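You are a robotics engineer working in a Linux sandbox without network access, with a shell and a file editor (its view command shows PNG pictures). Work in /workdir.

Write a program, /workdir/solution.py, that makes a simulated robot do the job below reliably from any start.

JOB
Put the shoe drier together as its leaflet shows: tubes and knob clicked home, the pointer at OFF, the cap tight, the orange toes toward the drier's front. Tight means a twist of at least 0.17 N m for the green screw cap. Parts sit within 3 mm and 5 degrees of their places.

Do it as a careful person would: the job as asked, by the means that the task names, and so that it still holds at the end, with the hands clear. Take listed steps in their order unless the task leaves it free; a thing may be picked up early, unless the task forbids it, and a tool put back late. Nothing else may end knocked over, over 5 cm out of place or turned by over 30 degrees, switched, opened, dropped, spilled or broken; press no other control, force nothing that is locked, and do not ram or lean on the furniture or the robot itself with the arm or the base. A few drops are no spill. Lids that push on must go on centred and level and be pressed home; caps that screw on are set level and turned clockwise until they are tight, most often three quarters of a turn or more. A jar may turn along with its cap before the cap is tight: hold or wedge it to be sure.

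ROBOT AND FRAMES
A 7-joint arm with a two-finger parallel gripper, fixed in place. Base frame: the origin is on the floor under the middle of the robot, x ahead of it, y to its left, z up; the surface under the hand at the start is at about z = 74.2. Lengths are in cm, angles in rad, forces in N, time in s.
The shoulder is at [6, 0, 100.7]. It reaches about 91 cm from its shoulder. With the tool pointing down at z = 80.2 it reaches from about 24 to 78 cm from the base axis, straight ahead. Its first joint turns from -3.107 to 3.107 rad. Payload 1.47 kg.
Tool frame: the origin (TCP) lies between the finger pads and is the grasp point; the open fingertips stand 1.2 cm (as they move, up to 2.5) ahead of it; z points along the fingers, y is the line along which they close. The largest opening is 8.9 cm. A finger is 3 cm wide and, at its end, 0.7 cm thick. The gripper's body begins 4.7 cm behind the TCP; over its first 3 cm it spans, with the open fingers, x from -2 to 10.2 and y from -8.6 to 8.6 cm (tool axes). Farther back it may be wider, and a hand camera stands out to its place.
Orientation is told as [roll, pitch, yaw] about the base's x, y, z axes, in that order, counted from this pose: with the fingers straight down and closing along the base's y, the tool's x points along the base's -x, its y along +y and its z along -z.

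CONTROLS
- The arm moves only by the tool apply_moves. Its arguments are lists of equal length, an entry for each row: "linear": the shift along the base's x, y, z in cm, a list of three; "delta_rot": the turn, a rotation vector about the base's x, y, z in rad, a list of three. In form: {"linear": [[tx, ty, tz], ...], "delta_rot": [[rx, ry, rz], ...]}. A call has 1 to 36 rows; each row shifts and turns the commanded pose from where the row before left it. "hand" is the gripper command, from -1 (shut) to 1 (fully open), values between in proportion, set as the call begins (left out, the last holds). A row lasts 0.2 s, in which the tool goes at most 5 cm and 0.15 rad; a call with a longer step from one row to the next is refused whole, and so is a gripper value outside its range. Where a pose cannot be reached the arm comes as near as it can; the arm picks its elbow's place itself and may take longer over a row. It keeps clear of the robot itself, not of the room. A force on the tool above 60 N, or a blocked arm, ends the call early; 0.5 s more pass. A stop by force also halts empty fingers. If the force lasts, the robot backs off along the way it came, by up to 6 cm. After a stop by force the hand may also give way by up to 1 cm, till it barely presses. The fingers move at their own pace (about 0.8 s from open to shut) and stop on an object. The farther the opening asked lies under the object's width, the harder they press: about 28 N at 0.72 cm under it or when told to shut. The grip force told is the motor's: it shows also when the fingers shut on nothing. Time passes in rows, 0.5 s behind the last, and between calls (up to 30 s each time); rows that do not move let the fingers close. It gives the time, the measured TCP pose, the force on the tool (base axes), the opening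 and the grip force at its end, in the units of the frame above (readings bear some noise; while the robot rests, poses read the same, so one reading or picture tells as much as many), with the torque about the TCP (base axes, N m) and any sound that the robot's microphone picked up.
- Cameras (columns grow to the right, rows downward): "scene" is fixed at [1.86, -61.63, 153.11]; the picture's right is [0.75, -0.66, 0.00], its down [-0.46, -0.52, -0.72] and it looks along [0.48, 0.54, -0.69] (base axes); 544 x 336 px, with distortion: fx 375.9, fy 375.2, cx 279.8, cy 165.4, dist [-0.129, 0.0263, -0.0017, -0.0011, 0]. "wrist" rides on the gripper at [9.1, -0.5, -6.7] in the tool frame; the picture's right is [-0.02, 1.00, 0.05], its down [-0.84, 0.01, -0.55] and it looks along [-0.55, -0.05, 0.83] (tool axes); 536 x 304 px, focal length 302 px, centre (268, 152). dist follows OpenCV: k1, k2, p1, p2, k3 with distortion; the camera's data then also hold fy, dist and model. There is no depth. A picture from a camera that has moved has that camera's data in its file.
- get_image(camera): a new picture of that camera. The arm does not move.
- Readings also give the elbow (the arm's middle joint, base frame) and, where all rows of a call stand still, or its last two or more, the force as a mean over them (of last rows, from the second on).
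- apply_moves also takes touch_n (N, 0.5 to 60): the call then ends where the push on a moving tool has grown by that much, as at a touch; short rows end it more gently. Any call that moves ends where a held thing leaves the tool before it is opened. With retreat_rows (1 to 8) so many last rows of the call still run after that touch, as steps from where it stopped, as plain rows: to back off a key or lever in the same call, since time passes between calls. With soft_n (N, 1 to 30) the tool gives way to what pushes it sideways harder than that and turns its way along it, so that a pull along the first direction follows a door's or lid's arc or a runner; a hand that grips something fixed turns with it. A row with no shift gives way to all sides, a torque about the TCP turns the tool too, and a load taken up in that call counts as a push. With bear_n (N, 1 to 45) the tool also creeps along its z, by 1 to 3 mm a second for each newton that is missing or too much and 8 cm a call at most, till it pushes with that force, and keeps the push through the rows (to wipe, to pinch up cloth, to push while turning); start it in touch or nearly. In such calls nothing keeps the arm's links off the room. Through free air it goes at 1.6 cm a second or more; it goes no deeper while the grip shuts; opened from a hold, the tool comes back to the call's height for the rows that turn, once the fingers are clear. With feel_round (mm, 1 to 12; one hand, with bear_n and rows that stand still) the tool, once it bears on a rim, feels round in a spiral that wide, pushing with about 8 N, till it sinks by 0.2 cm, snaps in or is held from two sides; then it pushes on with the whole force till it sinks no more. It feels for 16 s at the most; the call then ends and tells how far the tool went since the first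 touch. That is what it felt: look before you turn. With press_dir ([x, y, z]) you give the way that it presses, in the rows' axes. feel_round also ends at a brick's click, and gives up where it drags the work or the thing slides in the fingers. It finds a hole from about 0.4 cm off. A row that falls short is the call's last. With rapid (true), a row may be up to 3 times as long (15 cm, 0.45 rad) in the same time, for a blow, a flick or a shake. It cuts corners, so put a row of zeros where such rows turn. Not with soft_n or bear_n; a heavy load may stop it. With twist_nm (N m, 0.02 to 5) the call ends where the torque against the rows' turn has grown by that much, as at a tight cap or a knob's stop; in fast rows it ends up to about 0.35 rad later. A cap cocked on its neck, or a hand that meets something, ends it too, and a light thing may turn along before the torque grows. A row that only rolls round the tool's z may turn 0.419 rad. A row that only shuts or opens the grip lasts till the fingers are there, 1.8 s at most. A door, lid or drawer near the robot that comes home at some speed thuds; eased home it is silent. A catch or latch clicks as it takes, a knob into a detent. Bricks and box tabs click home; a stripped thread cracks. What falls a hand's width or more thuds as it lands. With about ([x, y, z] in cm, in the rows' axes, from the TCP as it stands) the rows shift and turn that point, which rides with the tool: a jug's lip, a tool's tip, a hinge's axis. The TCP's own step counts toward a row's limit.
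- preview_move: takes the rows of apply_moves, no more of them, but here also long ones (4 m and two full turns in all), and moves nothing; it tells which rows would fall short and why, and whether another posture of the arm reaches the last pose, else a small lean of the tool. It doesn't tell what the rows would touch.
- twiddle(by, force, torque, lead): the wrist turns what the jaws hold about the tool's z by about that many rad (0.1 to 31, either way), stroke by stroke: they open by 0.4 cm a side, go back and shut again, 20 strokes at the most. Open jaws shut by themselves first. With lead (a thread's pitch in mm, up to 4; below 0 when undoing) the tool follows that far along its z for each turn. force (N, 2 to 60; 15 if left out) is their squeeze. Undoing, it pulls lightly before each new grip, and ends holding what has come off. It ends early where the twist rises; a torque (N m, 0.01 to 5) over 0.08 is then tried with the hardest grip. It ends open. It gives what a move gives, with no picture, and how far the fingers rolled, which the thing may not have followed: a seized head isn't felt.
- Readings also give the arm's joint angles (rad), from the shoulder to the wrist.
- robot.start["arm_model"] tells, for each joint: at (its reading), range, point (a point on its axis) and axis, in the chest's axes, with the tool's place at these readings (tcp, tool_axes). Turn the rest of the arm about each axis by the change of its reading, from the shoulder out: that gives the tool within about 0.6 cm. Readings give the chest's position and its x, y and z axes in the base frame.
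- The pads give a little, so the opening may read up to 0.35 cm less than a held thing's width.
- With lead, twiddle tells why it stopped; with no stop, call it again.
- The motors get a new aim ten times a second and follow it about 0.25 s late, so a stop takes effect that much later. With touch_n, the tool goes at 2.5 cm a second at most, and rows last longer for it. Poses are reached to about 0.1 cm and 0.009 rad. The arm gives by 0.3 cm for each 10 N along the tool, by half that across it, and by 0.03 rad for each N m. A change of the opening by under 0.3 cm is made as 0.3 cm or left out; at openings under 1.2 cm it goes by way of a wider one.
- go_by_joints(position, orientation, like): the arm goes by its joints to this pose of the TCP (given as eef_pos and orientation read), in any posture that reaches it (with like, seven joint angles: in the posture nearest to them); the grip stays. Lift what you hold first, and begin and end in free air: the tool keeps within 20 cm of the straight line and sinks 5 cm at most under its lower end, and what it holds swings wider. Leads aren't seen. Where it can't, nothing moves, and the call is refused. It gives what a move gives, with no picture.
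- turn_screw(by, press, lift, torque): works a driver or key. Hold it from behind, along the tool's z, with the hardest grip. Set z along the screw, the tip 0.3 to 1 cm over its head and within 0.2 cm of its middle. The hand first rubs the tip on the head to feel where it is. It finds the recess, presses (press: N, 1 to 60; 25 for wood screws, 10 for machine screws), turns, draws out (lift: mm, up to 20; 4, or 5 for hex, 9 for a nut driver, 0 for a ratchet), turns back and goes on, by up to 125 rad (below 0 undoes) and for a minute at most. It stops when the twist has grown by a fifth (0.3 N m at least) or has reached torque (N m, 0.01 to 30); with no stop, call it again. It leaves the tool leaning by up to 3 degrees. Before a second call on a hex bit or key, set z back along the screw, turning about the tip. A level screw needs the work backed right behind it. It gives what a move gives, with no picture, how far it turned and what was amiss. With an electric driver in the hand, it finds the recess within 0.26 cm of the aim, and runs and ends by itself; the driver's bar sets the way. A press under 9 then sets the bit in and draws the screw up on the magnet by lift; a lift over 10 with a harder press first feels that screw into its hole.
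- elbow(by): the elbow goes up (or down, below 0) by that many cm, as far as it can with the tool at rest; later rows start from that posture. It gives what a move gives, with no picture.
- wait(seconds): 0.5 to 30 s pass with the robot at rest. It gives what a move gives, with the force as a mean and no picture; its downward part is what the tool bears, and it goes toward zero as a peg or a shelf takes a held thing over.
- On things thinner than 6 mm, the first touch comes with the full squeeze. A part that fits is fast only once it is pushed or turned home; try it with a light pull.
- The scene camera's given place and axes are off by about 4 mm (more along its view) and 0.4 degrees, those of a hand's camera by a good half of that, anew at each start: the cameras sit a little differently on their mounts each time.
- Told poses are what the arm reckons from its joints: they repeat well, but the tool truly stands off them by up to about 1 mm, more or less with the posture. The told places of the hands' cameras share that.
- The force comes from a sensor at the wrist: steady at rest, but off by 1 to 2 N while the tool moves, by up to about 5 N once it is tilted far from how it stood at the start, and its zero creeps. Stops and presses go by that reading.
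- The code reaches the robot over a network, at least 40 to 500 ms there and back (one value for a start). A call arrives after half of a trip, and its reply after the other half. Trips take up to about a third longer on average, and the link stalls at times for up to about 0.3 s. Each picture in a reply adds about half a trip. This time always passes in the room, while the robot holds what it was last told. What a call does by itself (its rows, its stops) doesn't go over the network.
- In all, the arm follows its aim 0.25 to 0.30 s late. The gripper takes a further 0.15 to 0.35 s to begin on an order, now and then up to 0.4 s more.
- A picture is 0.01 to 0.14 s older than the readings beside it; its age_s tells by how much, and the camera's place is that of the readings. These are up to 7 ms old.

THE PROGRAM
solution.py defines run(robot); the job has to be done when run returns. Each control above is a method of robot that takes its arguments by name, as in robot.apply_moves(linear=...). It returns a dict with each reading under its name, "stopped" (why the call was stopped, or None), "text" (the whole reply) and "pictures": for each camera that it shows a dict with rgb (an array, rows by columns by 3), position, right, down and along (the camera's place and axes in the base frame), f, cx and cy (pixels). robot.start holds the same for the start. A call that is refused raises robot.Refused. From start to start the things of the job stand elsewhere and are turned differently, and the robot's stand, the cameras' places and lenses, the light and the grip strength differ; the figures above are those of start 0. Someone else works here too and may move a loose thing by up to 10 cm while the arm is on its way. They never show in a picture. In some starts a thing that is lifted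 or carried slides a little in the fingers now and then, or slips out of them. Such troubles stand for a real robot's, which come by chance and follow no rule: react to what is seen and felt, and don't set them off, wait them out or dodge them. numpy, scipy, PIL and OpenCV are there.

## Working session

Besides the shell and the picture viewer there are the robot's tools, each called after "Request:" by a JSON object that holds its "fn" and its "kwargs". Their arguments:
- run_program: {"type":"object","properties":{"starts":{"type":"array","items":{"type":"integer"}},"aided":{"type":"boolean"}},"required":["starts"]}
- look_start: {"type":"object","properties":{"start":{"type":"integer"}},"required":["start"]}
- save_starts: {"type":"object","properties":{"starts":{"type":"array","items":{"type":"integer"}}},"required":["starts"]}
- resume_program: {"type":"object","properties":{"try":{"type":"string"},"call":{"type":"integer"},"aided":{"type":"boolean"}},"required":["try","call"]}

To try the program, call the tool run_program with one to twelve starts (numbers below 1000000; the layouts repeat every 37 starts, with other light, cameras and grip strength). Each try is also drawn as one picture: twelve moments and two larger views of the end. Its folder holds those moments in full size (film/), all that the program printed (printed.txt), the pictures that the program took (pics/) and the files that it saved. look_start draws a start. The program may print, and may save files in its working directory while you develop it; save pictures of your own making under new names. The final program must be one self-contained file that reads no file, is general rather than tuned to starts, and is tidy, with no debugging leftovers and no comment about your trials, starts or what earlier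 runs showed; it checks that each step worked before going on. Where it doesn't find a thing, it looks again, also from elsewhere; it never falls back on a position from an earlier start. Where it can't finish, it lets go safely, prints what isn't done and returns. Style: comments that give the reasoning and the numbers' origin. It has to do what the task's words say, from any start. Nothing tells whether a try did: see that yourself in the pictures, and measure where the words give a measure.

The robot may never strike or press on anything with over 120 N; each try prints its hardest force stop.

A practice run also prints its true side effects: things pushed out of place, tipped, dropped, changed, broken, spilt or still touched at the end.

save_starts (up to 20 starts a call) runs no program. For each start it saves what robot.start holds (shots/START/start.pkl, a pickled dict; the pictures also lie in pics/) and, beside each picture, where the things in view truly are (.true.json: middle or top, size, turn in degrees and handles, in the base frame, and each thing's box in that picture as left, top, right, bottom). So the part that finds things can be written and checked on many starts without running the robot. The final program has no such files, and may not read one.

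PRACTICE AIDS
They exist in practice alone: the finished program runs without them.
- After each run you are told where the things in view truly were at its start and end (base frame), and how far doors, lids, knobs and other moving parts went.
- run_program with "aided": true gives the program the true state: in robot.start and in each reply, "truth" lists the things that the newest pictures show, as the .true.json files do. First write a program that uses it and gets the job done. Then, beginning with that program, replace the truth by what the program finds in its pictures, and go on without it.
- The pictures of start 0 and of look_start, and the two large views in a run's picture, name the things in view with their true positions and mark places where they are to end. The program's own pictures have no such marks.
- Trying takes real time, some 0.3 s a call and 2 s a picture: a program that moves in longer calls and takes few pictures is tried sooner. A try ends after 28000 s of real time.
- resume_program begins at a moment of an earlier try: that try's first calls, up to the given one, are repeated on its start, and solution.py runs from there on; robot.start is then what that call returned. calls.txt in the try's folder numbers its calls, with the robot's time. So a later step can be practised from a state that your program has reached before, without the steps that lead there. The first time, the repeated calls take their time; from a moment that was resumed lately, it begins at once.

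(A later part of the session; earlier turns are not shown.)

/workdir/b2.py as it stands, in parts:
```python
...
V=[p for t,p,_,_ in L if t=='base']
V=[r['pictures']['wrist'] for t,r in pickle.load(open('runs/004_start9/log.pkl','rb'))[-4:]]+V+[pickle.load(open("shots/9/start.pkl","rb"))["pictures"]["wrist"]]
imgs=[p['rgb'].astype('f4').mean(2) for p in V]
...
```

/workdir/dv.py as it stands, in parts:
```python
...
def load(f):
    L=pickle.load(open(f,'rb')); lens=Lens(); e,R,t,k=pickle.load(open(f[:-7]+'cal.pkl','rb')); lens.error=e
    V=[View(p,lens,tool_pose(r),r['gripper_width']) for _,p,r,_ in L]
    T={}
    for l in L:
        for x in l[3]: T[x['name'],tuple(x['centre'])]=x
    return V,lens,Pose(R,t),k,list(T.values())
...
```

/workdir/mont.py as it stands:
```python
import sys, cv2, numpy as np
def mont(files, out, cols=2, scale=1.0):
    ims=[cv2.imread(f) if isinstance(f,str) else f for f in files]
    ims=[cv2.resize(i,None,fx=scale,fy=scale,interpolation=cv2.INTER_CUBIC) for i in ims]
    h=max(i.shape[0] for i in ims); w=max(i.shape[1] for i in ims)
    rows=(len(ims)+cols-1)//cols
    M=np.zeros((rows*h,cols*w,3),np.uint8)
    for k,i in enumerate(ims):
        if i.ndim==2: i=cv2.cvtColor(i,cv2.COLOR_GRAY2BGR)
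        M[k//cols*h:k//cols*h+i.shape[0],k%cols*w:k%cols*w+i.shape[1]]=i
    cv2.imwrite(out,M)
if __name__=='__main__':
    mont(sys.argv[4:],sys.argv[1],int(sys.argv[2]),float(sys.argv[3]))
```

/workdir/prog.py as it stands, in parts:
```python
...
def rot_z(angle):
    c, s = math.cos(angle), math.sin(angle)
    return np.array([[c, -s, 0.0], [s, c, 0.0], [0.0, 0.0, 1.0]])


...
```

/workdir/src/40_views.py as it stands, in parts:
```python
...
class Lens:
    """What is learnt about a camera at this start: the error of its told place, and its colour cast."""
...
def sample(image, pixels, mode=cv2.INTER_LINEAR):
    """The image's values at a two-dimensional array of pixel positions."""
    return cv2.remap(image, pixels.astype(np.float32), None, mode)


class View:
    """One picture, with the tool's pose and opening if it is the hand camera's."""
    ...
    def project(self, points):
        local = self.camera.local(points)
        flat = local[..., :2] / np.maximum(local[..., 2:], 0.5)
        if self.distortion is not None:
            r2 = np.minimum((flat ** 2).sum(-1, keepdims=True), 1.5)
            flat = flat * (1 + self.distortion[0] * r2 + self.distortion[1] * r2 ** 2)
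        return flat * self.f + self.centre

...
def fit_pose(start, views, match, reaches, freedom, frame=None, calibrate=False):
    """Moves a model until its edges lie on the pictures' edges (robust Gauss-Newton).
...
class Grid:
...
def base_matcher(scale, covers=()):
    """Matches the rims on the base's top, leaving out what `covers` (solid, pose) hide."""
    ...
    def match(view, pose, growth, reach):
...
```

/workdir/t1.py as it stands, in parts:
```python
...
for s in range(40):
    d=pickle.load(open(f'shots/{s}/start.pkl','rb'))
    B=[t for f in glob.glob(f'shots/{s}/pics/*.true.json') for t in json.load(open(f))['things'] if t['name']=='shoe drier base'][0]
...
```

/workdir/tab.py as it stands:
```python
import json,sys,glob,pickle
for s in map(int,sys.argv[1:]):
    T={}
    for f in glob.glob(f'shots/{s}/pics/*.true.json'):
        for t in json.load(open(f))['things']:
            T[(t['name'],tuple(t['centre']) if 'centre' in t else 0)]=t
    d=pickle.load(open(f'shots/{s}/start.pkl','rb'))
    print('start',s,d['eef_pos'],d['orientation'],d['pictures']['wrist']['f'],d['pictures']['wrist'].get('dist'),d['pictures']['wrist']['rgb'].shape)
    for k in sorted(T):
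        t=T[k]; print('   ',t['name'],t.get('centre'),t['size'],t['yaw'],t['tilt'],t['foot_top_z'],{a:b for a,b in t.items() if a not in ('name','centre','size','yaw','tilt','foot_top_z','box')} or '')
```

```bash
cd /workdir && cat dv.py t2.py survey_collect.py lib0.py; nproc; free -g
```

```text
from prog import *
import pickle,glob,time,json,sys
from mont import mont
np.set_printoptions(precision=3,suppress=True,linewidth=200)
def overlay(v,pts,size=440,pad=15,txt='',cols=((0,255,255),(255,0,255),(0,255,0))):
    if not isinstance(pts,list): pts=[pts]
    U=[v.project(p) for p in pts]; u=np.concatenate(U).clip(0,[535,303]); lo=np.maximum(u.min(0).astype(int)-pad,0); hi=u.max(0).astype(int)+pad
    im=v.raw[lo[1]:hi[1],lo[0]:hi[0],::-1]; z=size/max(im.shape)
    im=cv2.resize(im,None,fx=z,fy=z,interpolation=cv2.INTER_CUBIC)
    for u,c in zip(U,cols):
        for q in (u-lo+.5)*z-.5: cv2.circle(im,(int(q[0]*16),int(q[1]*16)),12,c,-1,cv2.LINE_AA,4)
    cv2.putText(im,txt,(3,14),0,.5,(0,0,255),1)
    return im
def load(f):
    L=pickle.load(open(f,'rb')); lens=Lens(); e,R,t,k=pickle.load(open(f[:-7]+'cal.pkl','rb')); lens.error=e
    V=[View(p,lens,tool_pose(r),r['gripper_width']) for _,p,r,_ in L]
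    T={}
    for l in L:
        for x in l[3]: T[x['name'],tuple(x['centre'])]=x
    return V,lens,Pose(R,t),k,list(T.values())
NAMES={'cedar scent block':'cedar','air filter':'filter','black timer knob':'knob','green screw cap':'cap','short air tube':'short tube','long air tube':'long tube','blue glove nozzle':'blue nozzle','orange shoe nozzle':'orange nozzle'}
def truepose(t,k):
    R=rot_z(np.radians(t['yaw'])); c=np.r_[t['centre'][:2],t['foot_top_z'][0]]
    if 'orange' in t['name']: c+=R@[0,1.25*k,0]
    return Pose(R,c)
from dv import *
import pickle,glob,time,json
np.set_printoptions(precision=3,suppress=True,linewidth=200)
for f in sorted(glob.glob('runs/007*/log.pkl')):
    L=pickle.load(open(f,'rb')); lens=Lens()
    V=[View(p,lens,tool_pose(r),r['gripper_width']) for t,p,r,_ in L]
    B=[t for t in L[-1][3] if t['name']=='shoe drier base'][0]; c=np.array(B['centre'])
    t0=time.time()
    sc,p,k=spot_base(V[-2],Grid(c-25,c+25,.4),80,[.94,1,1.06],np.radians(np.arange(0,360,6)))
    F=fit_pose(p,V[-2:-1],base_matcher(k),[8,5,3],[2,2,2,0,0,.1])
    F=fit_pose(F.pose,V[-4:],base_matcher(k),[12,8,5,3],[2,2,2,0,0,.1],calibrate=True); k*=F.growth
    for v in V: v.correct()
    F=fit_pose(F.pose,V,base_matcher(k),[4,3,2,1.5,1.5],[2,2,2,0,0,.1],calibrate=True); k*=F.growth; p=F.pose
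    print(f[9:-8],round(float(sc),2),p.t-[*c[:2],B['foot_top_z'][0]+6*k],round(np.degrees(wrap(p.yaw-np.radians(B['yaw']))),1),'s',round(k,3),round(k*23.6/B['size'][0],4),'sup',round(F.support,2),lens.error[:3],lens.error[3:]*1000,round(time.time()-t0,1))
    pickle.dump((lens.error,p.R,p.t,k),open(f[:-7]+'cal.pkl','wb'))
ims=[]
for s in (24,4,19):
    V,lens,B,k,T=load(f'runs/007_start{s}/log.pkl')
    ims+=[overlay(v,B(BASE_RIMS[0][::2]*k),600) for v in (V[-3],)]
mont(ims,'v/a.png',3)
import numpy as np, pickle, time, math, cv2
from scipy.spatial.transform import Rotation as Rot
np.set_printoptions(precision=3,suppress=True,linewidth=200)
R0=np.diag([-1.,1,-1])
def pose(r):
    return np.array(r['eef_pos'],float), Rot.from_euler('xyz',r['orientation']).as_matrix()@R0
def Rz(a): c,s=math.cos(a),math.sin(a); return np.array([[c,-s,0],[s,c,0],[0,0,1.]])
def Ry(a): c,s=math.cos(a),math.sin(a); return np.array([[c,0,s],[0,1.,0],[-s,0,c]])
def Rv(w): return cv2.Rodrigues(np.asarray(w,float))[0]
def unit(v): return v/np.linalg.norm(v)
def wrap(a): return (a+np.pi)%(2*np.pi)-np.pi
SH=np.array([6,0,100.7]); UP=np.array([5.25,0,29.3]); FO=np.array([-7.75,0,34.25])
L1,L2=np.linalg.norm(UP),np.linalg.norm(FO); BEND=math.atan2(UP[0],UP[2])-math.atan2(FO[0],FO[2])
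def ik(p,R,sw=0.):
    z=R[:,2]; F=p-24.68*z-SH
    a=unit(np.array([F[0],F[1],0]))+[0,0,.3]
    for it in range(12):
        u=-unit(a-(a@z)*z); W=F+7.6*u; d=np.linalg.norm(W)
        c=(d*d-L1*L1-L2*L2)/(2*L1*L2)
        j4=BEND+math.acos(np.clip(c,-1,1)); v=UP+Ry(j4)@FO
        j1=math.atan2(W[1],W[0]); j2=math.acos(W[2]/d)-math.atan2(v[0],v[2])
        U=Rv(W/d*sw)@Rz(j1)@Ry(j2); M=U@Ry(j4); a=M[:,2]
    if d>64.3: return None
    j3=0
    if sw:
        o=[]
        for s in (1,-1):
            o.append((math.atan2(s*U[1,2],s*U[0,2]),s*math.acos(U[2,2]),math.atan2(s*U[2,1],-s*U[2,0])))
        j1,j2,j3=min(o,key=lambda q:abs(q[2]))
    N=M.T@R@np.diag([-1.,-1,1])
    return np.array([j1,j2,j3,j4,math.atan2(N[1,2],N[0,2]),math.acos(N[2,2]),math.atan2(N[2,1],-N[2,0])])
def best_ik(p,R):
    for sw in (0,.3,-.3,.6,-.6):
        q=ik(p,R,sw)
        if q is not None and abs(q[6])<2.95 and abs(q[0])<2.9: return q
class Arm:
    def __init__(s,robot):
        s.r=robot; s.last=robot.start; s.p,s.R=pose(robot.start)
        w=(robot.start['pictures'] or robot.get_image(camera='wrist')['pictures'])['wrist']
        s.cp=s.R.T@(w['position']-s.p); s.cR=s.R.T@np.array([w['right'],w['down'],w['along']]).T
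        s.log=[]
    def move(s,p,R=None,step=4.,still=0,**kw):
        R=s.R if R is None else R
        d=np.array(p)-s.p; w=Rot.from_matrix(R@s.R.T).as_rotvec()
        n=int(max(1,np.ceil(np.linalg.norm(d)/step),np.ceil(np.linalg.norm(w)/.14)))
        k=0
        while k<n:
            m=min(36-still,n-k); k+=m
            s.last=s.r.apply_moves(linear=[(d/n).tolist()]*m+[[0,0,0]]*still,delta_rot=[(w/n).tolist()]*m+[[0,0,0]]*still,**kw)
            if s.last['stopped']: break
        s.p,s.R=np.array(p,float),R
        if s.last['stopped'] or 'bear_n' in kw or 'soft_n' in kw: s.p,s.R=pose(s.last)
        return s.last
    def go(s,p,R):
        p=np.array(p,float); q=best_ik(p,R)
        if q is None: print('no ik'); return None
        try: s.last=s.r.go_by_joints(position=p.tolist(),orientation=Rot.from_matrix(R@R0).as_euler('xyz').tolist(),like=q.tolist())
        except s.r.Refused as e: print('refused',e); return None
        s.p,s.R=p,R; s.q=q
        return s.last
    def look(s,target,yaw,pitch,dist):
        R=Rz(yaw)@Ry(-pitch)@R0
        c=np.array(target)-dist*(R@s.cR@np.array([0,-.12,1]))
        return c-R@s.cp,R
    def snap(s,tag='',cam='wrist'):
        r=s.r.get_image(camera=cam); s.log.append((tag,r['pictures'][cam],{k:v for k,v in s.last.items() if k!='pictures'},r.get('truth'))); return r
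    def say(s,tag=''):
        r=s.last
        ex=[l for l in r['text'].split('\n') if l.split(':')[0] not in ('time','eef_pos','orientation','wrist_force','torque','gripper_width','grasp_force','joint angles','elbow','chest position','chest axes',"joints allow a turn about the tool's z of")]
        print(tag,r['time'],r['eef_pos'],r['orientation'],'F',r['wrist_force'],r['torque'],'w',r['gripper_width'],r['grasp_force'],r['stopped'] or '',ex)
def run(robot):
    a=Arm(robot)
    B=[t for t in robot.start['truth'] if t['name']=='shoe drier base'][0]; b=np.array(B['centre']); b[2]=80
    az=math.atan2(b[1],b[0]-6); tilt=math.atan2(-a.cR[0,2],a.cR[2,2])
    a.move([*a.p[:2],112])
    sg=1 if math.atan2(a.p[1],a.p[0]-6)<az else -1
    for r,d,ex in [(68,d,0) for d in (-50,-30,-10,10,30,50)]+[(43,d,.08) for d in (50,25,0,-25,-50)]:
        f=az+sg*np.radians(d); R=Rz(f+np.pi)@Ry(tilt+ex)@R0
        if a.go(np.array([6+r*np.cos(f),r*np.sin(f),122])-R@a.cp,R): a.snap('survey')
    for d in (-2.3,-.8,.8,2.3):
        R=Rz(az+np.pi+d)@R0; p=b-Rz(az+np.pi+d)@[6,0,0]; p[2]=108
        while best_ik(p,R) is None: p-=Rz(az)@[1,0,0]
        if a.go(p,R): a.snap('cal')
    pickle.dump(a.log,open('log.pkl','wb'))
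import numpy as np, pickle, time, math, cv2
from scipy.spatial.transform import Rotation as Rot
np.set_printoptions(precision=3,suppress=True,linewidth=200)
R0=np.diag([-1.,1,-1])
def pose(r):
    return np.array(r['eef_pos'],float), Rot.from_euler('xyz',r['orientation']).as_matrix()@R0
def Rz(a): c,s=math.cos(a),math.sin(a); return np.array([[c,-s,0],[s,c,0],[0,0,1.]])
def Ry(a): c,s=math.cos(a),math.sin(a); return np.array([[c,0,s],[0,1.,0],[-s,0,c]])
def Rv(w): return cv2.Rodrigues(np.asarray(w,float))[0]
def unit(v): return v/np.linalg.norm(v)
def wrap(a): return (a+np.pi)%(2*np.pi)-np.pi
SH=np.array([6,0,100.7]); UP=np.array([5.25,0,29.3]); FO=np.array([-7.75,0,34.25])
L1,L2=np.linalg.norm(UP),np.linalg.norm(FO); BEND=math.atan2(UP[0],UP[2])-math.atan2(FO[0],FO[2])
def ik(p,R,sw=0.):
    z=R[:,2]; F=p-24.68*z-SH
    a=unit(np.array([F[0],F[1],0]))+[0,0,.3]
    for it in range(12):
        u=-unit(a-(a@z)*z); W=F+7.6*u; d=np.linalg.norm(W)
        c=(d*d-L1*L1-L2*L2)/(2*L1*L2)
        j4=BEND+math.acos(np.clip(c,-1,1)); v=UP+Ry(j4)@FO
        j1=math.atan2(W[1],W[0]); j2=math.acos(W[2]/d)-math.atan2(v[0],v[2])
        U=Rv(W/d*sw)@Rz(j1)@Ry(j2); M=U@Ry(j4); a=M[:,2]
    if d>64.3: return None
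    j3=0
    if sw:
        o=[]
        for s in (1,-1):
            o.append((math.atan2(s*U[1,2],s*U[0,2]),s*math.acos(U[2,2]),math.atan2(s*U[2,1],-s*U[2,0])))
        j1,j2,j3=min(o,key=lambda q:abs(q[2]))
    N=M.T@R@np.diag([-1.,-1,1])
    return np.array([j1,j2,j3,j4,math.atan2(N[1,2],N[0,2]),math.acos(N[2,2]),math.atan2(N[2,1],-N[2,0])])
def best_ik(p,R):
    for sw in (0,.3,-.3,.6,-.6):
        q=ik(p,R,sw)
        if q is not None and abs(q[6])<2.95 and abs(q[0])<2.9: return q
class Arm:
    def __init__(s,robot):
        s.r=robot; s.last=robot.start; s.p,s.R=pose(robot.start)
        w=(robot.start['pictures'] or robot.get_image(camera='wrist')['pictures'])['wrist']
        s.cp=s.R.T@(w['position']-s.p); s.cR=s.R.T@np.array([w['right'],w['down'],w['along']]).T
        s.log=[]
    def move(s,p,R=None,step=4.,still=0,**kw):
        R=s.R if R is None else R
        d=np.array(p)-s.p; w=Rot.from_matrix(R@s.R.T).as_rotvec()
        n=int(max(1,np.ceil(np.linalg.norm(d)/step),np.ceil(np.linalg.norm(w)/.14)))
        k=0
        while k<n:
            m=min(36-still,n-k); k+=m
            s.last=s.r.apply_moves(linear=[(d/n).tolist()]*m+[[0,0,0]]*still,delta_rot=[(w/n).tolist()]*m+[[0,0,0]]*still,**kw)
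            if s.last['stopped']: break
        s.p,s.R=np.array(p,float),R
        if s.last['stopped'] or 'bear_n' in kw or 'soft_n' in kw: s.p,s.R=pose(s.last)
        return s.last
    def go(s,p,R):
        p=np.array(p,float); q=best_ik(p,R)
        if q is None: print('no ik'); return None
        try: s.last=s.r.go_by_joints(position=p.tolist(),orientation=Rot.from_matrix(R@R0).as_euler('xyz').tolist(),like=q.tolist())
        except s.r.Refused as e: print('refused',e); return None
        s.p,s.R=p,R; s.q=q
        return s.last
    def look(s,target,yaw,pitch,dist):
        R=Rz(yaw)@Ry(-pitch)@R0
        c=np.array(target)-dist*(R@s.cR@np.array([0,-.12,1]))
        return c-R@s.cp,R
    def snap(s,tag='',cam='wrist'):
        r=s.r.get_image(camera=cam); s.log.append((tag,r['pictures'][cam],{k:v for k,v in s.last.items() if k!='pictures'},r.get('truth'))); return r
    def say(s,tag=''):
        r=s.last
        ex=[l for l in r['text'].split('\n') if l.split(':')[0] not in ('time','eef_pos','orientation','wrist_force','torque','gripper_width','grasp_force','joint angles','elbow','chest position','chest axes',"joints allow a turn about the tool's z of")]
        print(tag,r['time'],r['eef_pos'],r['orientation'],'F',r['wrist_force'],r['torque'],'w',r['gripper_width'],r['grasp_force'],r['stopped'] or '',ex)
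2
               total        used        free      shared  buff/cache   available
Mem:               3           0           3           0           0           3
Swap:              0           0           0
```

```bash
cd /workdir && cat exp1.py; ls runs runs/006_start9 runs/007_start0 runs/007_start0/pics | head -80; python3 tab.py 9; cat runs/006_start9/printed.txt | cut -c1-260 | head -70
```

```text
S=1.053; OFF=np.array([.14,0,.05]); BC=np.array([51.66,-4.5,79.47]); BY=-1.803
def tip(w): return 1.2+math.sqrt(5.5**2-(3.5465-(8.9-w)/2)**2)-4.204
def hand(w): return float(np.clip(w/8.9*2-1,-1,1))
def onb(x,y,z=0): return BC+S*Rz(BY)@[x,y,z]
def tr(a,name,xy):
    return min([t for t in a.log[-1][3] if name in t['name']],key=lambda t:np.hypot(t['centre'][0]-xy[0],t['centre'][1]-xy[1]))
def pick(a,name,xy,rel,tz,w,H=103,off=(0,0,0),absyaw=None):
    a.go([*xy,H-4],Rz(1.2)@R0); a.snap('pre'); t=tr(a,name,xy)
    y=np.radians(t['yaw']); c=np.r_[t['centre'][:2],t['foot_top_z'][0]]+OFF+Rz(y)@off
    R=Rz(y+rel if absyaw is None else absyaw)@R0; p=c+[0,0,tz+tip(w)]
    assert a.go([*p[:2],H-4],R)
    a.move(p+[0,0,5],hand=hand(w+2)); a.move(p,touch_n=8); a.move(p,hand=-1,still=1); a.say(name+' grip'); a.snap(name+' grip')
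    a.move([*p[:2],H],step=3); a.say(' lifted'); return tz+tip(w)
def over(a,x,y,z,rel,d,H=103,tag=''):
    p=onb(x,y,z)+[0,0,d]; assert a.go([*p[:2],H],Rz(BY+rel)@R0)
    a.move(p+[0,0,1],step=3,still=2); a.snap(tag+' over'); a.say(' over'); return p
def down(a,p,depth,f=10):
    a.move(p-[0,0,depth],step=.25,touch_n=f); a.say(' down %.2f'%(p[2]-a.p[2]))
def rel(a,w,H=103):
    a.move(a.p,hand=hand(w+1.2),still=1); a.move([*a.p[:2],H],step=3); a.snap('after')
def feel(a,p,f=10,r=3):
    a.move(a.p,bear_n=f,feel_round=r,still=5); a.say(' feel %.2f'%(p[2]-a.p[2]))
def bear(a,p,f=10,n=8):
    a.move(a.p,bear_n=f,still=n); a.say(' bear %.2f'%(p[2]-a.p[2]))
def rep(a,name,p):
    t=tr(a,name,p); print('  TRUE',name,Rz(-BY)@(np.r_[t['centre'][:2],t['foot_top_z'][0]]+OFF-BC)/S,t['yaw']-np.degrees(BY),t['tilt'])
runs:
002_start1
004_start9
005_start9
006_start9
007_start0
007_start13
007_start19
007_start2
007_start21
007_start24
007_start3
007_start34
007_start4
007_start5
007_start6
007_start8

runs/006_start9:
calls.txt
film
film.png
log.pkl
pics
printed.txt
solution.py

runs/007_start0:
cal.pkl
calls.txt
film
film.png
log.pkl
pics
printed.txt
solution.py

runs/007_start0/pics:
000_scene.json
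000_scene.png
000_wrist.json
000_wrist.png
003_wrist.json
003_wrist.png
006_wrist.json
006_wrist.png
008_wrist.json
008_wrist.png
010_wrist.json
010_wrist.png
013_wrist.json
013_wrist.png
015_wrist.json
015_wrist.png
019_wrist.json
019_wrist.png
022_wrist.json
022_wrist.png
024_wrist.json
024_wrist.png
027_wrist.json
027_wrist.png
029_wrist.json
029_wrist.png
032_wrist.json
032_wrist.png
034_wrist.json
034_wrist.png
start 9 [46.18, 3.47, 100.02] [0.0, -0.002, 0.0] 281.2 None (304, 536, 3)
    air filter [33.7, -25.1, 77.1] [1.3, 4.8, 6.4] 84.0 0 [73.9, 80.3] 
    black timer knob [32.5, -37.0, 76.1] [3.3, 3.3, 1.9] -19.0 0 [75.2, 77.1] 
    blue glove nozzle [37.7, -44.6, 77.3] [4.4, 3.1, 8.4] -126.0 0 [73.1, 81.5] 
    blue glove nozzle [52.8, 39.6, 77.3] [4.4, 3.1, 8.4] 142.0 0 [73.1, 81.5] 
    cedar scent block [31.8, 32.4, 75.0] [2.7, 2.7, 3.8] 139.0 0 [73.1, 76.9] 
    green screw cap [36.5, 21.2, 76.6] [4.5, 4.5, 2.9] -143.0 0 [75.2, 78.1] 
    long air tube [51.0, -37.6, 81.3] [3.6, 2.7, 14.7] -96.0 0 [73.9, 88.7] 
    long air tube [58.8, 25.6, 81.3] [3.6, 2.7, 14.7] -102.0 0 [73.9, 88.7] 
    orange shoe nozzle [36.9, 1.3, 77.5] [4.8, 5.7, 9.0] -28.0 0 [73.1, 82.0] 
    orange shoe nozzle [71.9, 19.3, 77.5] [4.8, 5.7, 9.0] 156.0 0 [73.1, 82.0] 
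    packing insert [42.0, -31.3, 74.1] [22.1, 29.5, 2.1] -96.0 0 [73.1, 75.2] 
    packing insert [48.3, 22.5, 74.1] [22.1, 29.5, 2.1] -102.0 0 [73.1, 75.2] 
    shoe drier base [51.5, -4.5, 76.8] [24.9, 14.3, 7.5] -103.0 0 [73.1, 80.6] 
    shoe drier leaflet [80.3, -11.1, 86.3] [42.0, 19.3, 26.5] -91.0 0 [73.1, 99.6] 
    short air tube [52.2, -27.1, 78.7] [3.6, 2.7, 9.5] -99.0 0 [73.9, 83.4] 
    short air tube [56.7, 15.3, 78.7] [3.6, 2.7, 9.5] 78.0 0 [73.9, 83.4] 
cedar grip 19.5 [31.92, 32.4, 78.32] [0.0, 0.002, 2.002] F [0.1, 0.2, 0.4] [-0.04, 0.0, 0.02] w 2.73 28.1  ['mean force: [0.21, 0.17, 0.38]']
 lifted 22.2 [31.91, 32.37, 102.95] [0.002, 0.004, 2.002] F [0.1, 0.6, -0.1] [-0.1, -0.01, 0.01] w 2.73 27.9  []
 over 28.0 [49.12, -0.74, 86.5] [0.002, -0.004, 1.342] F [0.4, 0.5, 0.3] [-0.09, 0.05, 0.01] w 2.73 28.5  ['mean force: [0.0, 0.51, 0.09]']
 down 0.07 30.4 [49.12, -0.78, 85.42] [0.002, -0.004, 1.342] F [0.0, 0.2, 0.7] [-0.07, 0.06, 0.02] w 2.73 27.6 stopped in row 8: the force on the tool changed by as much as was asked; the commanded pose now lies on the row's line, as far along as the tool got 
 feel 2.31 35.9 [49.03, -0.83, 83.18] [-0.002, 0.004, 1.351] F [0.1, 0.4, 1.0] [-0.07, 0.03, 0.01] w 2.73 27.6 stopped in row 6: it sank and bears again, or is held from two sides; the commanded pose is now the measured one ['mean force: [-1.71, -0.48, 6.47]',
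  TRUE cedar [-2.869 -3.138 -1.443] 205.3042904620874 0
filter grip 50.5 [33.85, -25.08, 81.32] [0.002, -0.001, 3.039] F [0.0, 0.3, 0.3] [-0.04, -0.01, 0.01] w 1.29 27.7  ['mean force: [0.04, 0.18, 0.38]']
 lifted 53.0 [33.83, -25.06, 102.99] [0.002, -0.003, 3.039] F [0.4, 0.6, 0.2] [-0.11, 0.04, 0.01] w 1.29 27.4  []
 over 58.5 [55.78, -5.48, 87.86] [0.002, 0.0, 2.908] F [0.4, 0.6, 0.4] [-0.11, 0.04, 0.01] w 1.29 28.0  ['mean force: [0.51, 0.6, 0.02]']
 down 4.25 64.6 [55.84, -5.46, 82.6] [0.0, -0.002, 2.908] F [0.1, 0.4, 1.2] [-0.04, -0.01, 0.02] w 1.29 28.2 stopped in row 24: the force on the tool changed by as much as was asked; the commanded pose now lies on the row's line, as far along as the tool got [
 feel 4.24 81.9 [55.36, -5.43, 82.61] [0.0, 0.009, 2.894] F [1.1, -6.0, 9.0] [-0.15, 0.12, -0.19] w 1.29 27.8  ['mean force: [0.18, 0.62, 7.86]', 'the tool went since the first touch: [-0.47, 0.05, 0.01]']
  TRUE filter [ 0.12   3.62  -4.008] 179.3042904620874 1
knob grip 98.2 [32.69, -36.98, 78.07] [0.002, 0.004, 2.808] F [0.0, 0.7, 0.6] [-0.1, -0.01, 0.01] w 3.25 27.7  ['mean force: [0.03, 0.54, 0.41]']
 lifted 100.9 [32.66, -36.93, 103.04] [-0.002, 0.0, 2.808] F [0.0, 0.6, -0.4] [-0.1, -0.03, 0.01] w 3.25 28.3  []
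 over 106.8 [47.68, -6.71, 84.54] [0.002, 0.002, 1.335] F [-0.1, 0.8, 0.3] [-0.12, -0.02, 0.01] w 3.25 28.0  ['mean force: [0.13, 0.5, 0.1]']
 down -0.01 109.3 [47.82, -6.71, 83.5] [0.002, 0.002, 1.337] F [0.2, 0.5, 0.6] [-0.09, 0.0, 0.01] w 3.25 28.5 stopped in row 8: the force on the tool changed by as much as was asked; the commanded pose now lies on the row's line, as far along as the tool got [
 feel 0.01 126.6 [47.41, -6.67, 83.48] [-0.005, -0.002, 1.318] F [0.1, -2.0, 8.2] [-0.04, 0.03, 0.02] w 3.25 27.9  ['mean force: [-0.29, 0.46, 8.15]', 'the tool went since the first touch: [-0.35, 0.03, -0.03]']
 bear 0.04 129.0 [47.6, -6.64, 83.45] [-0.009, 0.003, 1.335] F [-4.1, -0.4, 23.7] [-0.01, 0.19, 0.01] w 3.29 28.1  ['mean force: [-5.09, -0.8, 23.46]']
 bear 1.50 131.5 [47.86, -6.64, 81.99] [-0.001, 0.002, 1.335] F [-6.4, -2.3, 40.2] [0.46, 0.77, 0.09] w 3.25 28.4  ['mean force: [-7.4, 0.3, 36.98]']
  TRUE knob [ 2.814 -3.648  0.076] -12.695709537912578 0
cap grip 146.6 [36.63, 21.19, 78.76] [0.002, 0.003, 2.002] F [0.1, 0.2, 0.6] [-0.04, 0.01, 0.01] w 4.48 27.4  ['mean force: [0.29, 0.26, 0.48]']
 lifted 149.3 [36.6, 21.21, 102.95] [0.002, 0.003, 2.002] F [0.6, 0.2, -0.2] [-0.05, 0.08, 0.0] w 4.48 27.7  []
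 over 154.7 [49.04, -0.77, 86.4] [-0.002, 0.0, 1.34] F [0.0, 0.1, 0.3] [-0.03, -0.01, 0.01] w 4.48 28.1  ['mean force: [0.04, 0.0, 0.33]']
 down 1.52 158.5 [49.16, -0.77, 83.8] [-0.002, 0.0, 1.34] F [0.0, 0.6, 0.7] [-0.09, -0.01, 0.01] w 4.48 27.0 stopped in row 14: the force on the tool changed by as much as was asked; the commanded pose now lies on the row's line, as far along as the tool got [
 feel 1.83 172.7 [48.89, -0.57, 83.49] [0.002, 0.002, 1.316] F [-0.1, -0.2, 1.3] [-0.04, -0.04, 0.04] w 4.48 28.0 stopped in row 6: it sank and bears again, or is held from two sides; the commanded pose is now the measured one ['mean force: [-1.14, -0.18, 8.46
twiddle 224.1 [48.92, -0.37, 83.01] [0.003, 0.003, 1.534] F [0.3, 0.7, 0.7] [-0.11, 0.02, 0.01] w 6.61 0.1 the twist at the wrist rose to the torque asked for ['mean force: [0.27, 0.95, 0.67]', 'fingers rolled: 9.634', 'strokes: 5', 'stopped: the twist at the 
  TRUE cap [-3.309 -3.339 -0.019] 53.30429046208742 0
short grip 241.9 [52.33, -27.07, 81.08] [0.003, -0.002, -1.73] F [0.4, 0.6, 0.6] [-0.11, 0.03, 0.01] w 2.73 28.2  ['mean force: [0.16, 0.64, 0.47]']
 lifted 244.8 [52.33, -27.03, 108.05] [0.003, -0.002, -1.73] F [0.6, 0.3, 0.0] [-0.03, 0.08, 0.01] w 2.73 27.4  []
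 over 252.2 [46.4, -13.19, 87.62] [0.0, -0.002, 1.34] F [0.4, 0.8, -0.2] [-0.13, 0.04, 0.02] w 2.73 28.0  ['mean force: [0.42, 0.61, -0.58]']
 down 0.08 254.7 [46.44, -13.24, 86.54] [0.0, -0.002, 1.34] F [0.3, 0.7, 0.8] [-0.08, 0.03, 0.0] w 2.73 28.2 stopped in row 8: the force on the tool changed by as much as was asked; the commanded pose now lies on the row's line, as far along as the tool got ["
 feel 0.09 272.0 [46.14, -13.17, 86.53] [-0.002, 0.0, 1.314] F [-0.9, -2.0, 9.1] [-0.05, 0.2, 0.06] w 2.73 28.2  ['mean force: [0.04, 0.49, 8.13]', 'the tool went since the first touch: [-0.27, 0.09, -0.01]']
 bear 0.11 274.5 [46.38, -13.14, 86.51] [-0.007, 0.0, 1.34] F [-4.8, 0.1, 26.2] [-0.03, 0.5, 0.04] w 2.73 28.5  ['mean force: [-4.62, 1.55, 23.31]']
 bear 0.12 277.0 [46.44, -13.16, 86.5] [-0.01, 0.002, 1.34] F [-11.5, 4.0, 44.1] [-0.06, 0.64, -0.06] w 2.73 28.1  ['mean force: [-10.99, 3.48, 42.55]']
  TRUE short [ 9.186 -2.531 -0.019] 180.3042904620874 0
short grip 292.8 [56.83, 15.32, 81.1] [0.0, 0.002, 1.36] F [0.0, 0.5, 0.7] [-0.07, 0.01, 0.02] w 2.76 28.0  ['mean force: [0.11, 0.44, 0.59]']
 lifted 295.6 [56.82, 15.31, 107.97] [0.002, 0.002, 1.36] F [0.5, 0.0, 0.4] [0.0, 0.06, 0.02] w 2.76 27.8  []
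 over 302.6 [50.81, 5.64, 87.64] [-0.002, 0.0, -1.805] F [0.5, 0.2, 0.4] [-0.04, 0.07, 0.03] w 2.73 27.8  ['mean force: [0.57, 0.51, -0.16]']
 down 0.09 305.1 [50.89, 5.65, 86.53] [-0.002, 0.0, -1.805] F [0.3, 0.9, 0.4] [-0.11, 0.0, 0.02] w 2.73 27.5 stopped in row 8: the force on the tool changed by as much as was asked; the commanded pose now lies on the row's line, as far along as the tool got ["
 feel 0.10 322.4 [50.57, 5.7, 86.52] [0.005, -0.004, -1.82] F [-0.3, -2.8, 10.9] [-0.06, 0.14, 0.07] w 2.73 27.6  ['mean force: [-0.37, 0.26, 8.08]', 'the tool went since the first touch: [-0.31, 0.06, 0.0]']
 bear 0.13 324.8 [50.84, 5.77, 86.49] [0.007, 0.007, -1.805] F [-4.1, -3.6, 24.9] [-0.02, 0.38, 0.13] w 2.73 27.6  ['mean force: [-4.56, -1.5, 23.22]']
 bear 0.16 327.3 [50.93, 5.81, 86.46] [0.01, 0.011, -1.803] F [-12.0, -2.5, 43.6] [0.06, 0.51, 0.15] w 2.73 28.1  ['mean force: [-11.71, -2.62, 42.63]']
  TRUE short [-9.335 -2.617 -0.019] -0.6957095379125775 0
long grip 347.1 [51.17, -37.55, 86.42] [0.0, 0.0, -1.674] F [0.5, 0.7, 0.9] [-0.1, 0.05, 0.03] w 2.73 28.1  ['mean force: [0.53, 0.75, 0.84]']
 lifted 349.6 [51.16, -37.5, 107.97] [-0.002, 0.0, -1.674] F [0.0, 0.7, -0.6] [-0.11, -0.01, 0.02] w 2.73 27.9  []
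 over 356.9 [54.38, -11.22, 92.91] [-0.002, 0.002, 1.342] F [0.0, 0.7, 0.1] [-0.12, -0.02, 0.02] w 2.73 27.3  ['mean force: [0.07, 0.56, -0.04]']
 down 0.02 359.5 [54.46, -11.25, 91.87] [-0.002, 0.002, 1.342] F [-0.2, 0.7, 0.9] [-0.09, -0.01, 0.02] w 2.73 27.6 stopped in row 8: the force on the tool changed by as much as was asked; the commanded pose now lies on the row's line, as far along as the tool 
 feel 0.01 376.7 [54.23, -11.28, 91.88] [-0.012, 0.003, 1.323] F [0.9, -2.0, 8.1] [-0.26, -0.02, 0.02] w 2.73 27.9  ['mean force: [0.06, 0.43, 8.01]', 'the tool went since the first touch: [-0.29, -0.01, 0.01]']
 bear 0.03 379.2 [54.38, -11.33, 91.86] [-0.007, 0.002, 1.34] F [-3.7, -1.0, 24.7] [0.04, 0.43, 0.09] w 2.73 27.8  ['mean force: [-2.61, -1.16, 22.63]']
 bear 0.08 381.7 [54.59, -11.48, 91.81] [-0.012, -0.002, 1.341] F [-8.4, -0.2, 44.2] [0.2, 0.82, 0.17] w 2.8 27.6  ['mean force: [-8.54, -0.82, 41.61]']
  TRUE long [ 3.533 14.771 -6.002] 130.3042904620874 90
long grip 400.1 [58.92, 25.57, 86.4] [0.003, 0.0, -1.778] F [-0.1, 0.7, 0.6] [-0.14, -0.03, 0.02] w 2.73 28.8  ['mean force: [-0.13, 0.76, 0.72]']
 lifted 402.6 [58.91, 25.58, 107.93] [0.001, 0.0, -1.778] F [0.5, 0.7, -0.3] [-0.11, 0.06, 0.03] w 2.73 27.7  []
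 over 406.4 [57.06, 0.25, 92.87] [-0.002, -0.002, -1.805] F [0.1, 0.5, -0.3] [-0.09, 0.01, 0.03] w 2.73 28.2  ['mean force: [0.35, 0.5, -0.59]']
 down 0.02 408.9 [57.24, 0.25, 91.87] [-0.002, 0.0, -1.805] F [-0.1, 0.2, 0.6] [-0.04, -0.02, 0.02] w 2.73 27.7 stopped in row 8: the force on the tool changed by as much as was asked; the commanded pose now lies on the row's line, as far along as the tool got
 feel 0.02 426.2 [56.85, 0.32, 91.87] [0.011, -0.004, -1.822] F [0.9, -1.7, 8.2] [-0.18, 0.07, 0.03] w 2.73 28.1  ['mean force: [-0.12, 0.35, 7.76]', 'the tool went since the first touch: [-0.31, 0.05, -0.01]']
 bear 0.03 428.7 [56.93, 0.28, 91.86] [0.005, -0.002, -1.806] F [-5.7, -1.7, 24.6] [-0.17, 0.42, 0.06] w 2.73 28.0  ['mean force: [-5.15, -1.8, 22.88]']
 bear 0.05 431.2 [57.09, 0.25, 91.84] [0.007, 0.002, -1.803] F [-10.7, -1.4, 44.9] [-0.18, 0.88, 0.18] w 2.76 28.3  ['mean force: [-10.24, -1.86, 41.85]']
  TRUE long [-5.748  4.086 -0.019] 0.3042904620874225 0
```

View /workdir/start0/pics/000_scene.png

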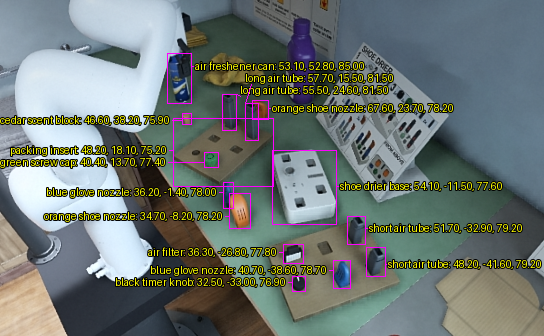

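```bash
cd /workdir && cat > lf.py <<'E'
from dv import *
ims=[]
for s in range(40):
    st=pickle.load(open(f'shots/{s}/start.pkl','rb'))
    T=json.load(open(glob.glob(f'shots/{s}/pics/*scene.true.json')[0]))
    if isinstance(T,dict): T=T.get('things',T)
    L=[t for t in T if 'leaflet' in t['name']]
    if not L: print(s,'none'); continue
    L=L[0]; v=View(st['pictures']['scene'],Lens())
    R=rot_z(np.radians(L['yaw'])); c=np.array(L['centre']); sx,sy,sz=L['size']
    u,w=np.meshgrid(np.linspace(-.5,.5,240),np.linspace(.5,-.5,170))
    P=np.dstack([u*sx,w*sy*.8-.08*sy,w*sz])@R.T+c
    im=sample(v.raw,v.project(P),cv2.INTER_CUBIC)[...,::-1].copy(); cv2.putText(im,str(s),(3,14),0,.5,(0,0,255),1); ims.append(im)
mont(ims,'v/a.png',7)
E
python3 lf.py
```

```text
0 none
1 none
2 none
3 none
4 none
5 none
6 none
7 none
8 none
10 none
11 none
12 none
13 none
14 none
15 none
19 none
20 none
21 none
22 none
24 none
25 none
26 none
27 none
28 none
29 none
30 none
31 none
32 none
33 none
34 none
35 none
36 none
37 none
38 none
39 none
```

View /workdir/v/a.png

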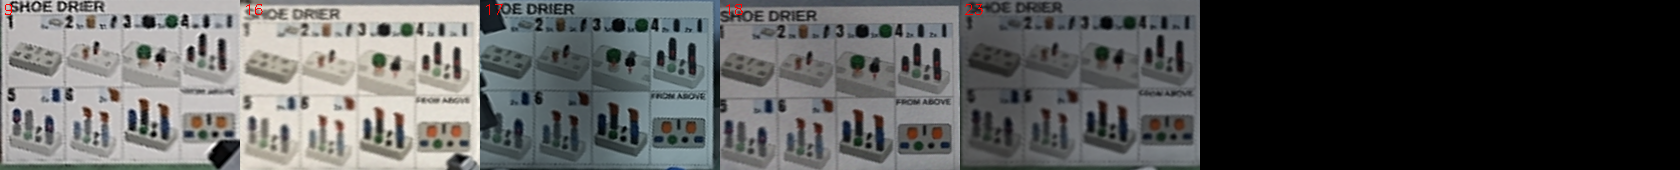

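```bash
cd /workdir && cat > lf2.py <<'E'
from dv import *
st=pickle.load(open('shots/9/start.pkl','rb'))
T=json.load(open(glob.glob('shots/9/pics/*scene.true.json')[0]))
if isinstance(T,dict): T=T.get('things',T)
L=[t for t in T if 'leaflet' in t['name']][0]; v=View(st['pictures']['scene'],Lens())
R=rot_z(np.radians(L['yaw'])); c=np.array(L['centre']); sx,sy,sz=L['size']
u,w=np.meshgrid(np.linspace(-.5,.5,360),np.linspace(.5,-.5,255))
ref=sample(v.raw,v.project(np.dstack([u*sx,w*sy*.8-.08*sy,w*sz])@R.T+c),cv2.INTER_CUBIC)
S=cv2.AffineFeature_create(cv2.SIFT_create()); k0,d0=S.detectAndCompute(cv2.cvtColor(ref,cv2.COLOR_RGB2GRAY),None)
S=cv2.SIFT_create(); ims=[]
for s in range(40):
    st=pickle.load(open(f'shots/{s}/start.pkl','rb')); im=cv2.resize(st['pictures']['scene']['rgb'],None,fx=2.5,fy=2.5,interpolation=cv2.INTER_CUBIC)
    k,d=S.detectAndCompute(cv2.cvtColor(im,cv2.COLOR_RGB2GRAY),None)
    m=sorted(cv2.BFMatcher().match(d,d0),key=lambda m:m.distance)[:150]
    H,inl=cv2.findHomography(np.float32([k[x.queryIdx].pt for x in m]),np.float32([k0[x.trainIdx].pt for x in m]),cv2.RANSAC,4)
    if H is None or inl.sum()<12: print(s,'no'); continue
    o=cv2.resize(cv2.warpPerspective(im,H,(360,255)),(220,156),interpolation=cv2.INTER_AREA)[...,::-1].copy(); o=cv2.normalize(o,None,0,255,cv2.NORM_MINMAX); cv2.putText(o,str(s),(180,14),0,.5,(0,0,255),1); ims.append(o)
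mont(ims,'v/a.png',8)
E
python3 lf2.py
```

```text
(no output)
```

View /workdir/v/a.png

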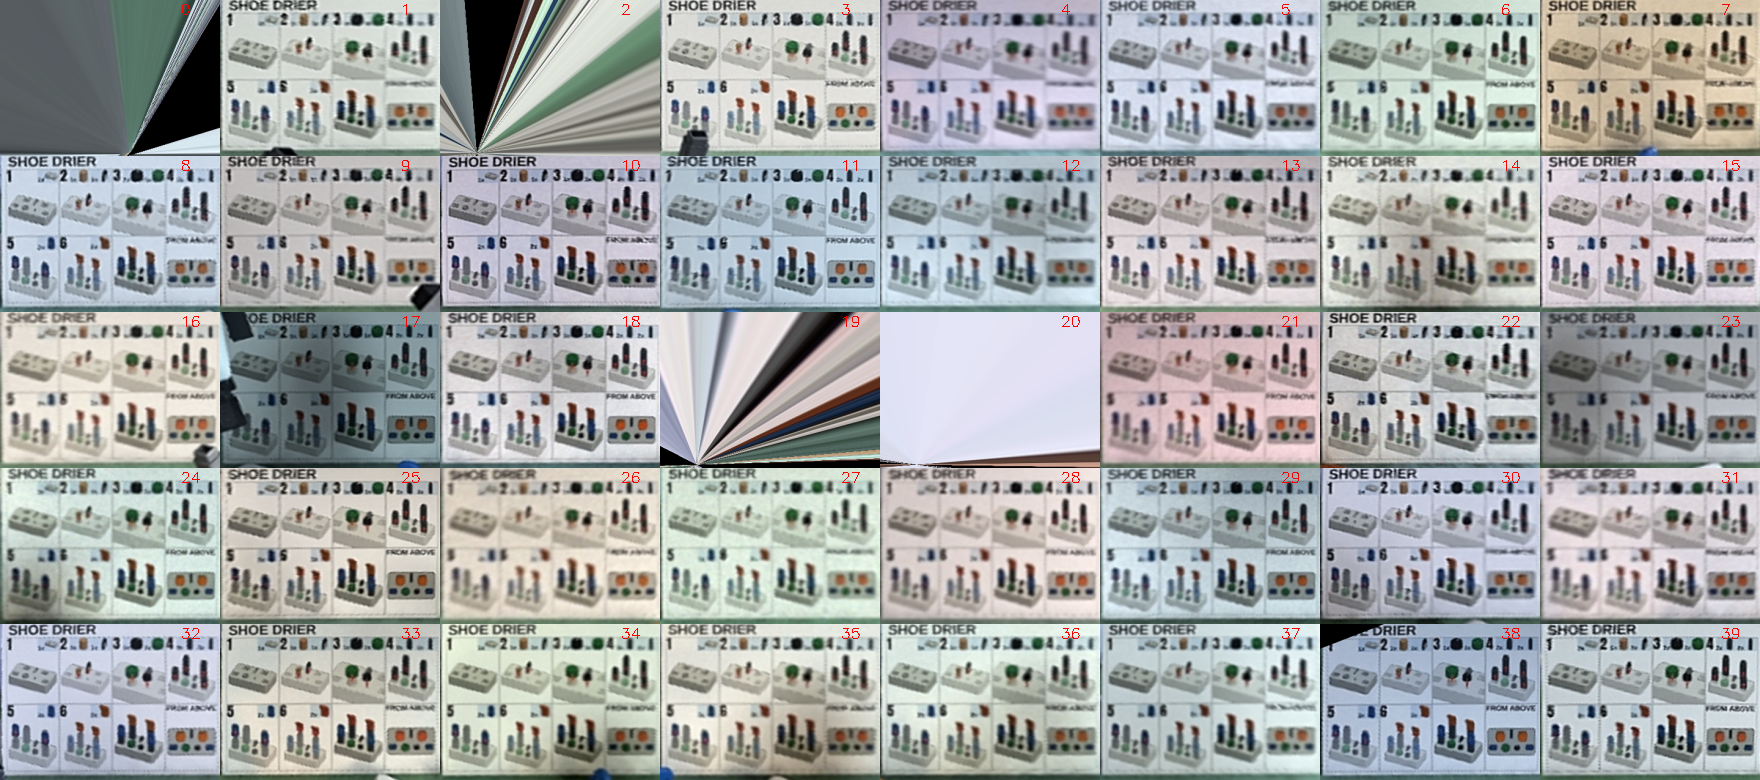

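```bash
cd /workdir && python3 - <<'E'
import re
s=open('t2.py').read()
s=s.replace("""    F=fit_pose(F.pose,V[-4:],base_matcher(k),[12,8,5,3],[2,2,2,0,0,.1],calibrate=True); k*=F.growth
""","""    for rr in ([12,12,8,8,5,3],[8,5,3,2]):
        F=fit_pose(F.pose,V[-4:],base_matcher(k),rr,[2,2,2,0,0,.1],calibrate=True); k*=F.growth; print('   ',round(F.support,2),end='')
""").split('ims=[]')[0]
open('t2.py','w').write(s)
E
python3 t2.py
cat > t3.py <<'E'
from dv import *
ims=[]
for f in sorted(glob.glob('runs/007*/log.pkl')):
    V,lens,B,k,T=load(f)
    ims+=[V[1].raw[...,::-1],V[-7].raw[...,::-1]]
mont(ims,'v/a.png',4,.85)
E
python3 t3.py
```

```text
    0.95    1.0start0 0.58 [-0.024 -0.033  0.075] 0.1 s 0.932 1.0002 sup 1.0 [ 0.05  -0.018  0.117] [-1.091 -1.43   1.264] 1.3
    0.93    0.98start13 0.62 [-0.081  0.096 -0.015] 0.1 s 1.038 0.9998 sup 0.99 [-0.213 -0.079  0.061] [1.489 2.146 3.817] 1.2
    0.91    0.95start19 0.48 [-0.06  -0.036 -0.033] -0.2 s 0.92 0.9963 sup 0.95 [0.277 0.322 0.164] [-1.119  1.799  2.26 ] 1.2
    0.85    0.91start2 0.58 [-0.083 -0.06   0.101] 0.0 s 0.945 0.9959 sup 0.94 [-0.066  0.184  0.039] [ 0.62  -0.259 -0.523] 1.3
    0.93    0.98start21 0.62 [-0.074  0.027  0.016] 0.2 s 1.004 0.996 sup 0.98 [ 0.069  0.029 -0.275] [-3.834 -1.391  0.439] 1.2
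    0.93    0.99start24 0.53 [ 0.029  0.03  -0.435] -0.2 s 1.052 1.005 sup 0.77 [-0.048  0.193  0.163] [-5.334 -1.073 -0.51 ] 1.3
    0.92    0.97start3 0.54 [ 0.038  0.058 -0.013] -0.3 s 1.064 0.9969 sup 0.99 [-0.157 -0.297 -0.213] [ 2.735  2.77  -4.838] 1.2
    0.97    1.0start34 0.51 [ 0.087 -0.069 -0.007] 0.1 s 0.97 1.0002 sup 1.0 [-0.161 -0.05  -0.41 ] [-0.078 -4.366 -2.366] 1.2
    0.82    0.91start4 0.57 [ 0.062 -0.021  0.151] -0.4 s 1.07 0.9943 sup 0.94 [0.124 0.042 0.221] [-1.855  2.576  0.03 ] 1.2
    0.87    0.97start5 0.64 [-0.148  0.056 -0.029] -0.0 s 0.945 1.0002 sup 0.99 [ 0.189  0.092 -0.08 ] [-0.943  1.854 -0.127] 1.2
    0.94    0.97start6 0.59 [ 0.079 -0.043  0.031] 0.4 s 0.945 0.9999 sup 0.98 [0.135 0.346 0.208] [ 0.71  -5.252  0.897] 1.2
    0.9    0.96start8 0.63 [-0.017 -0.019  0.045] 0.4 s 1.047 1.0007 sup 0.98 [-0.174  0.019 -0.156] [-0.857  0.08   3.489] 1.2
```

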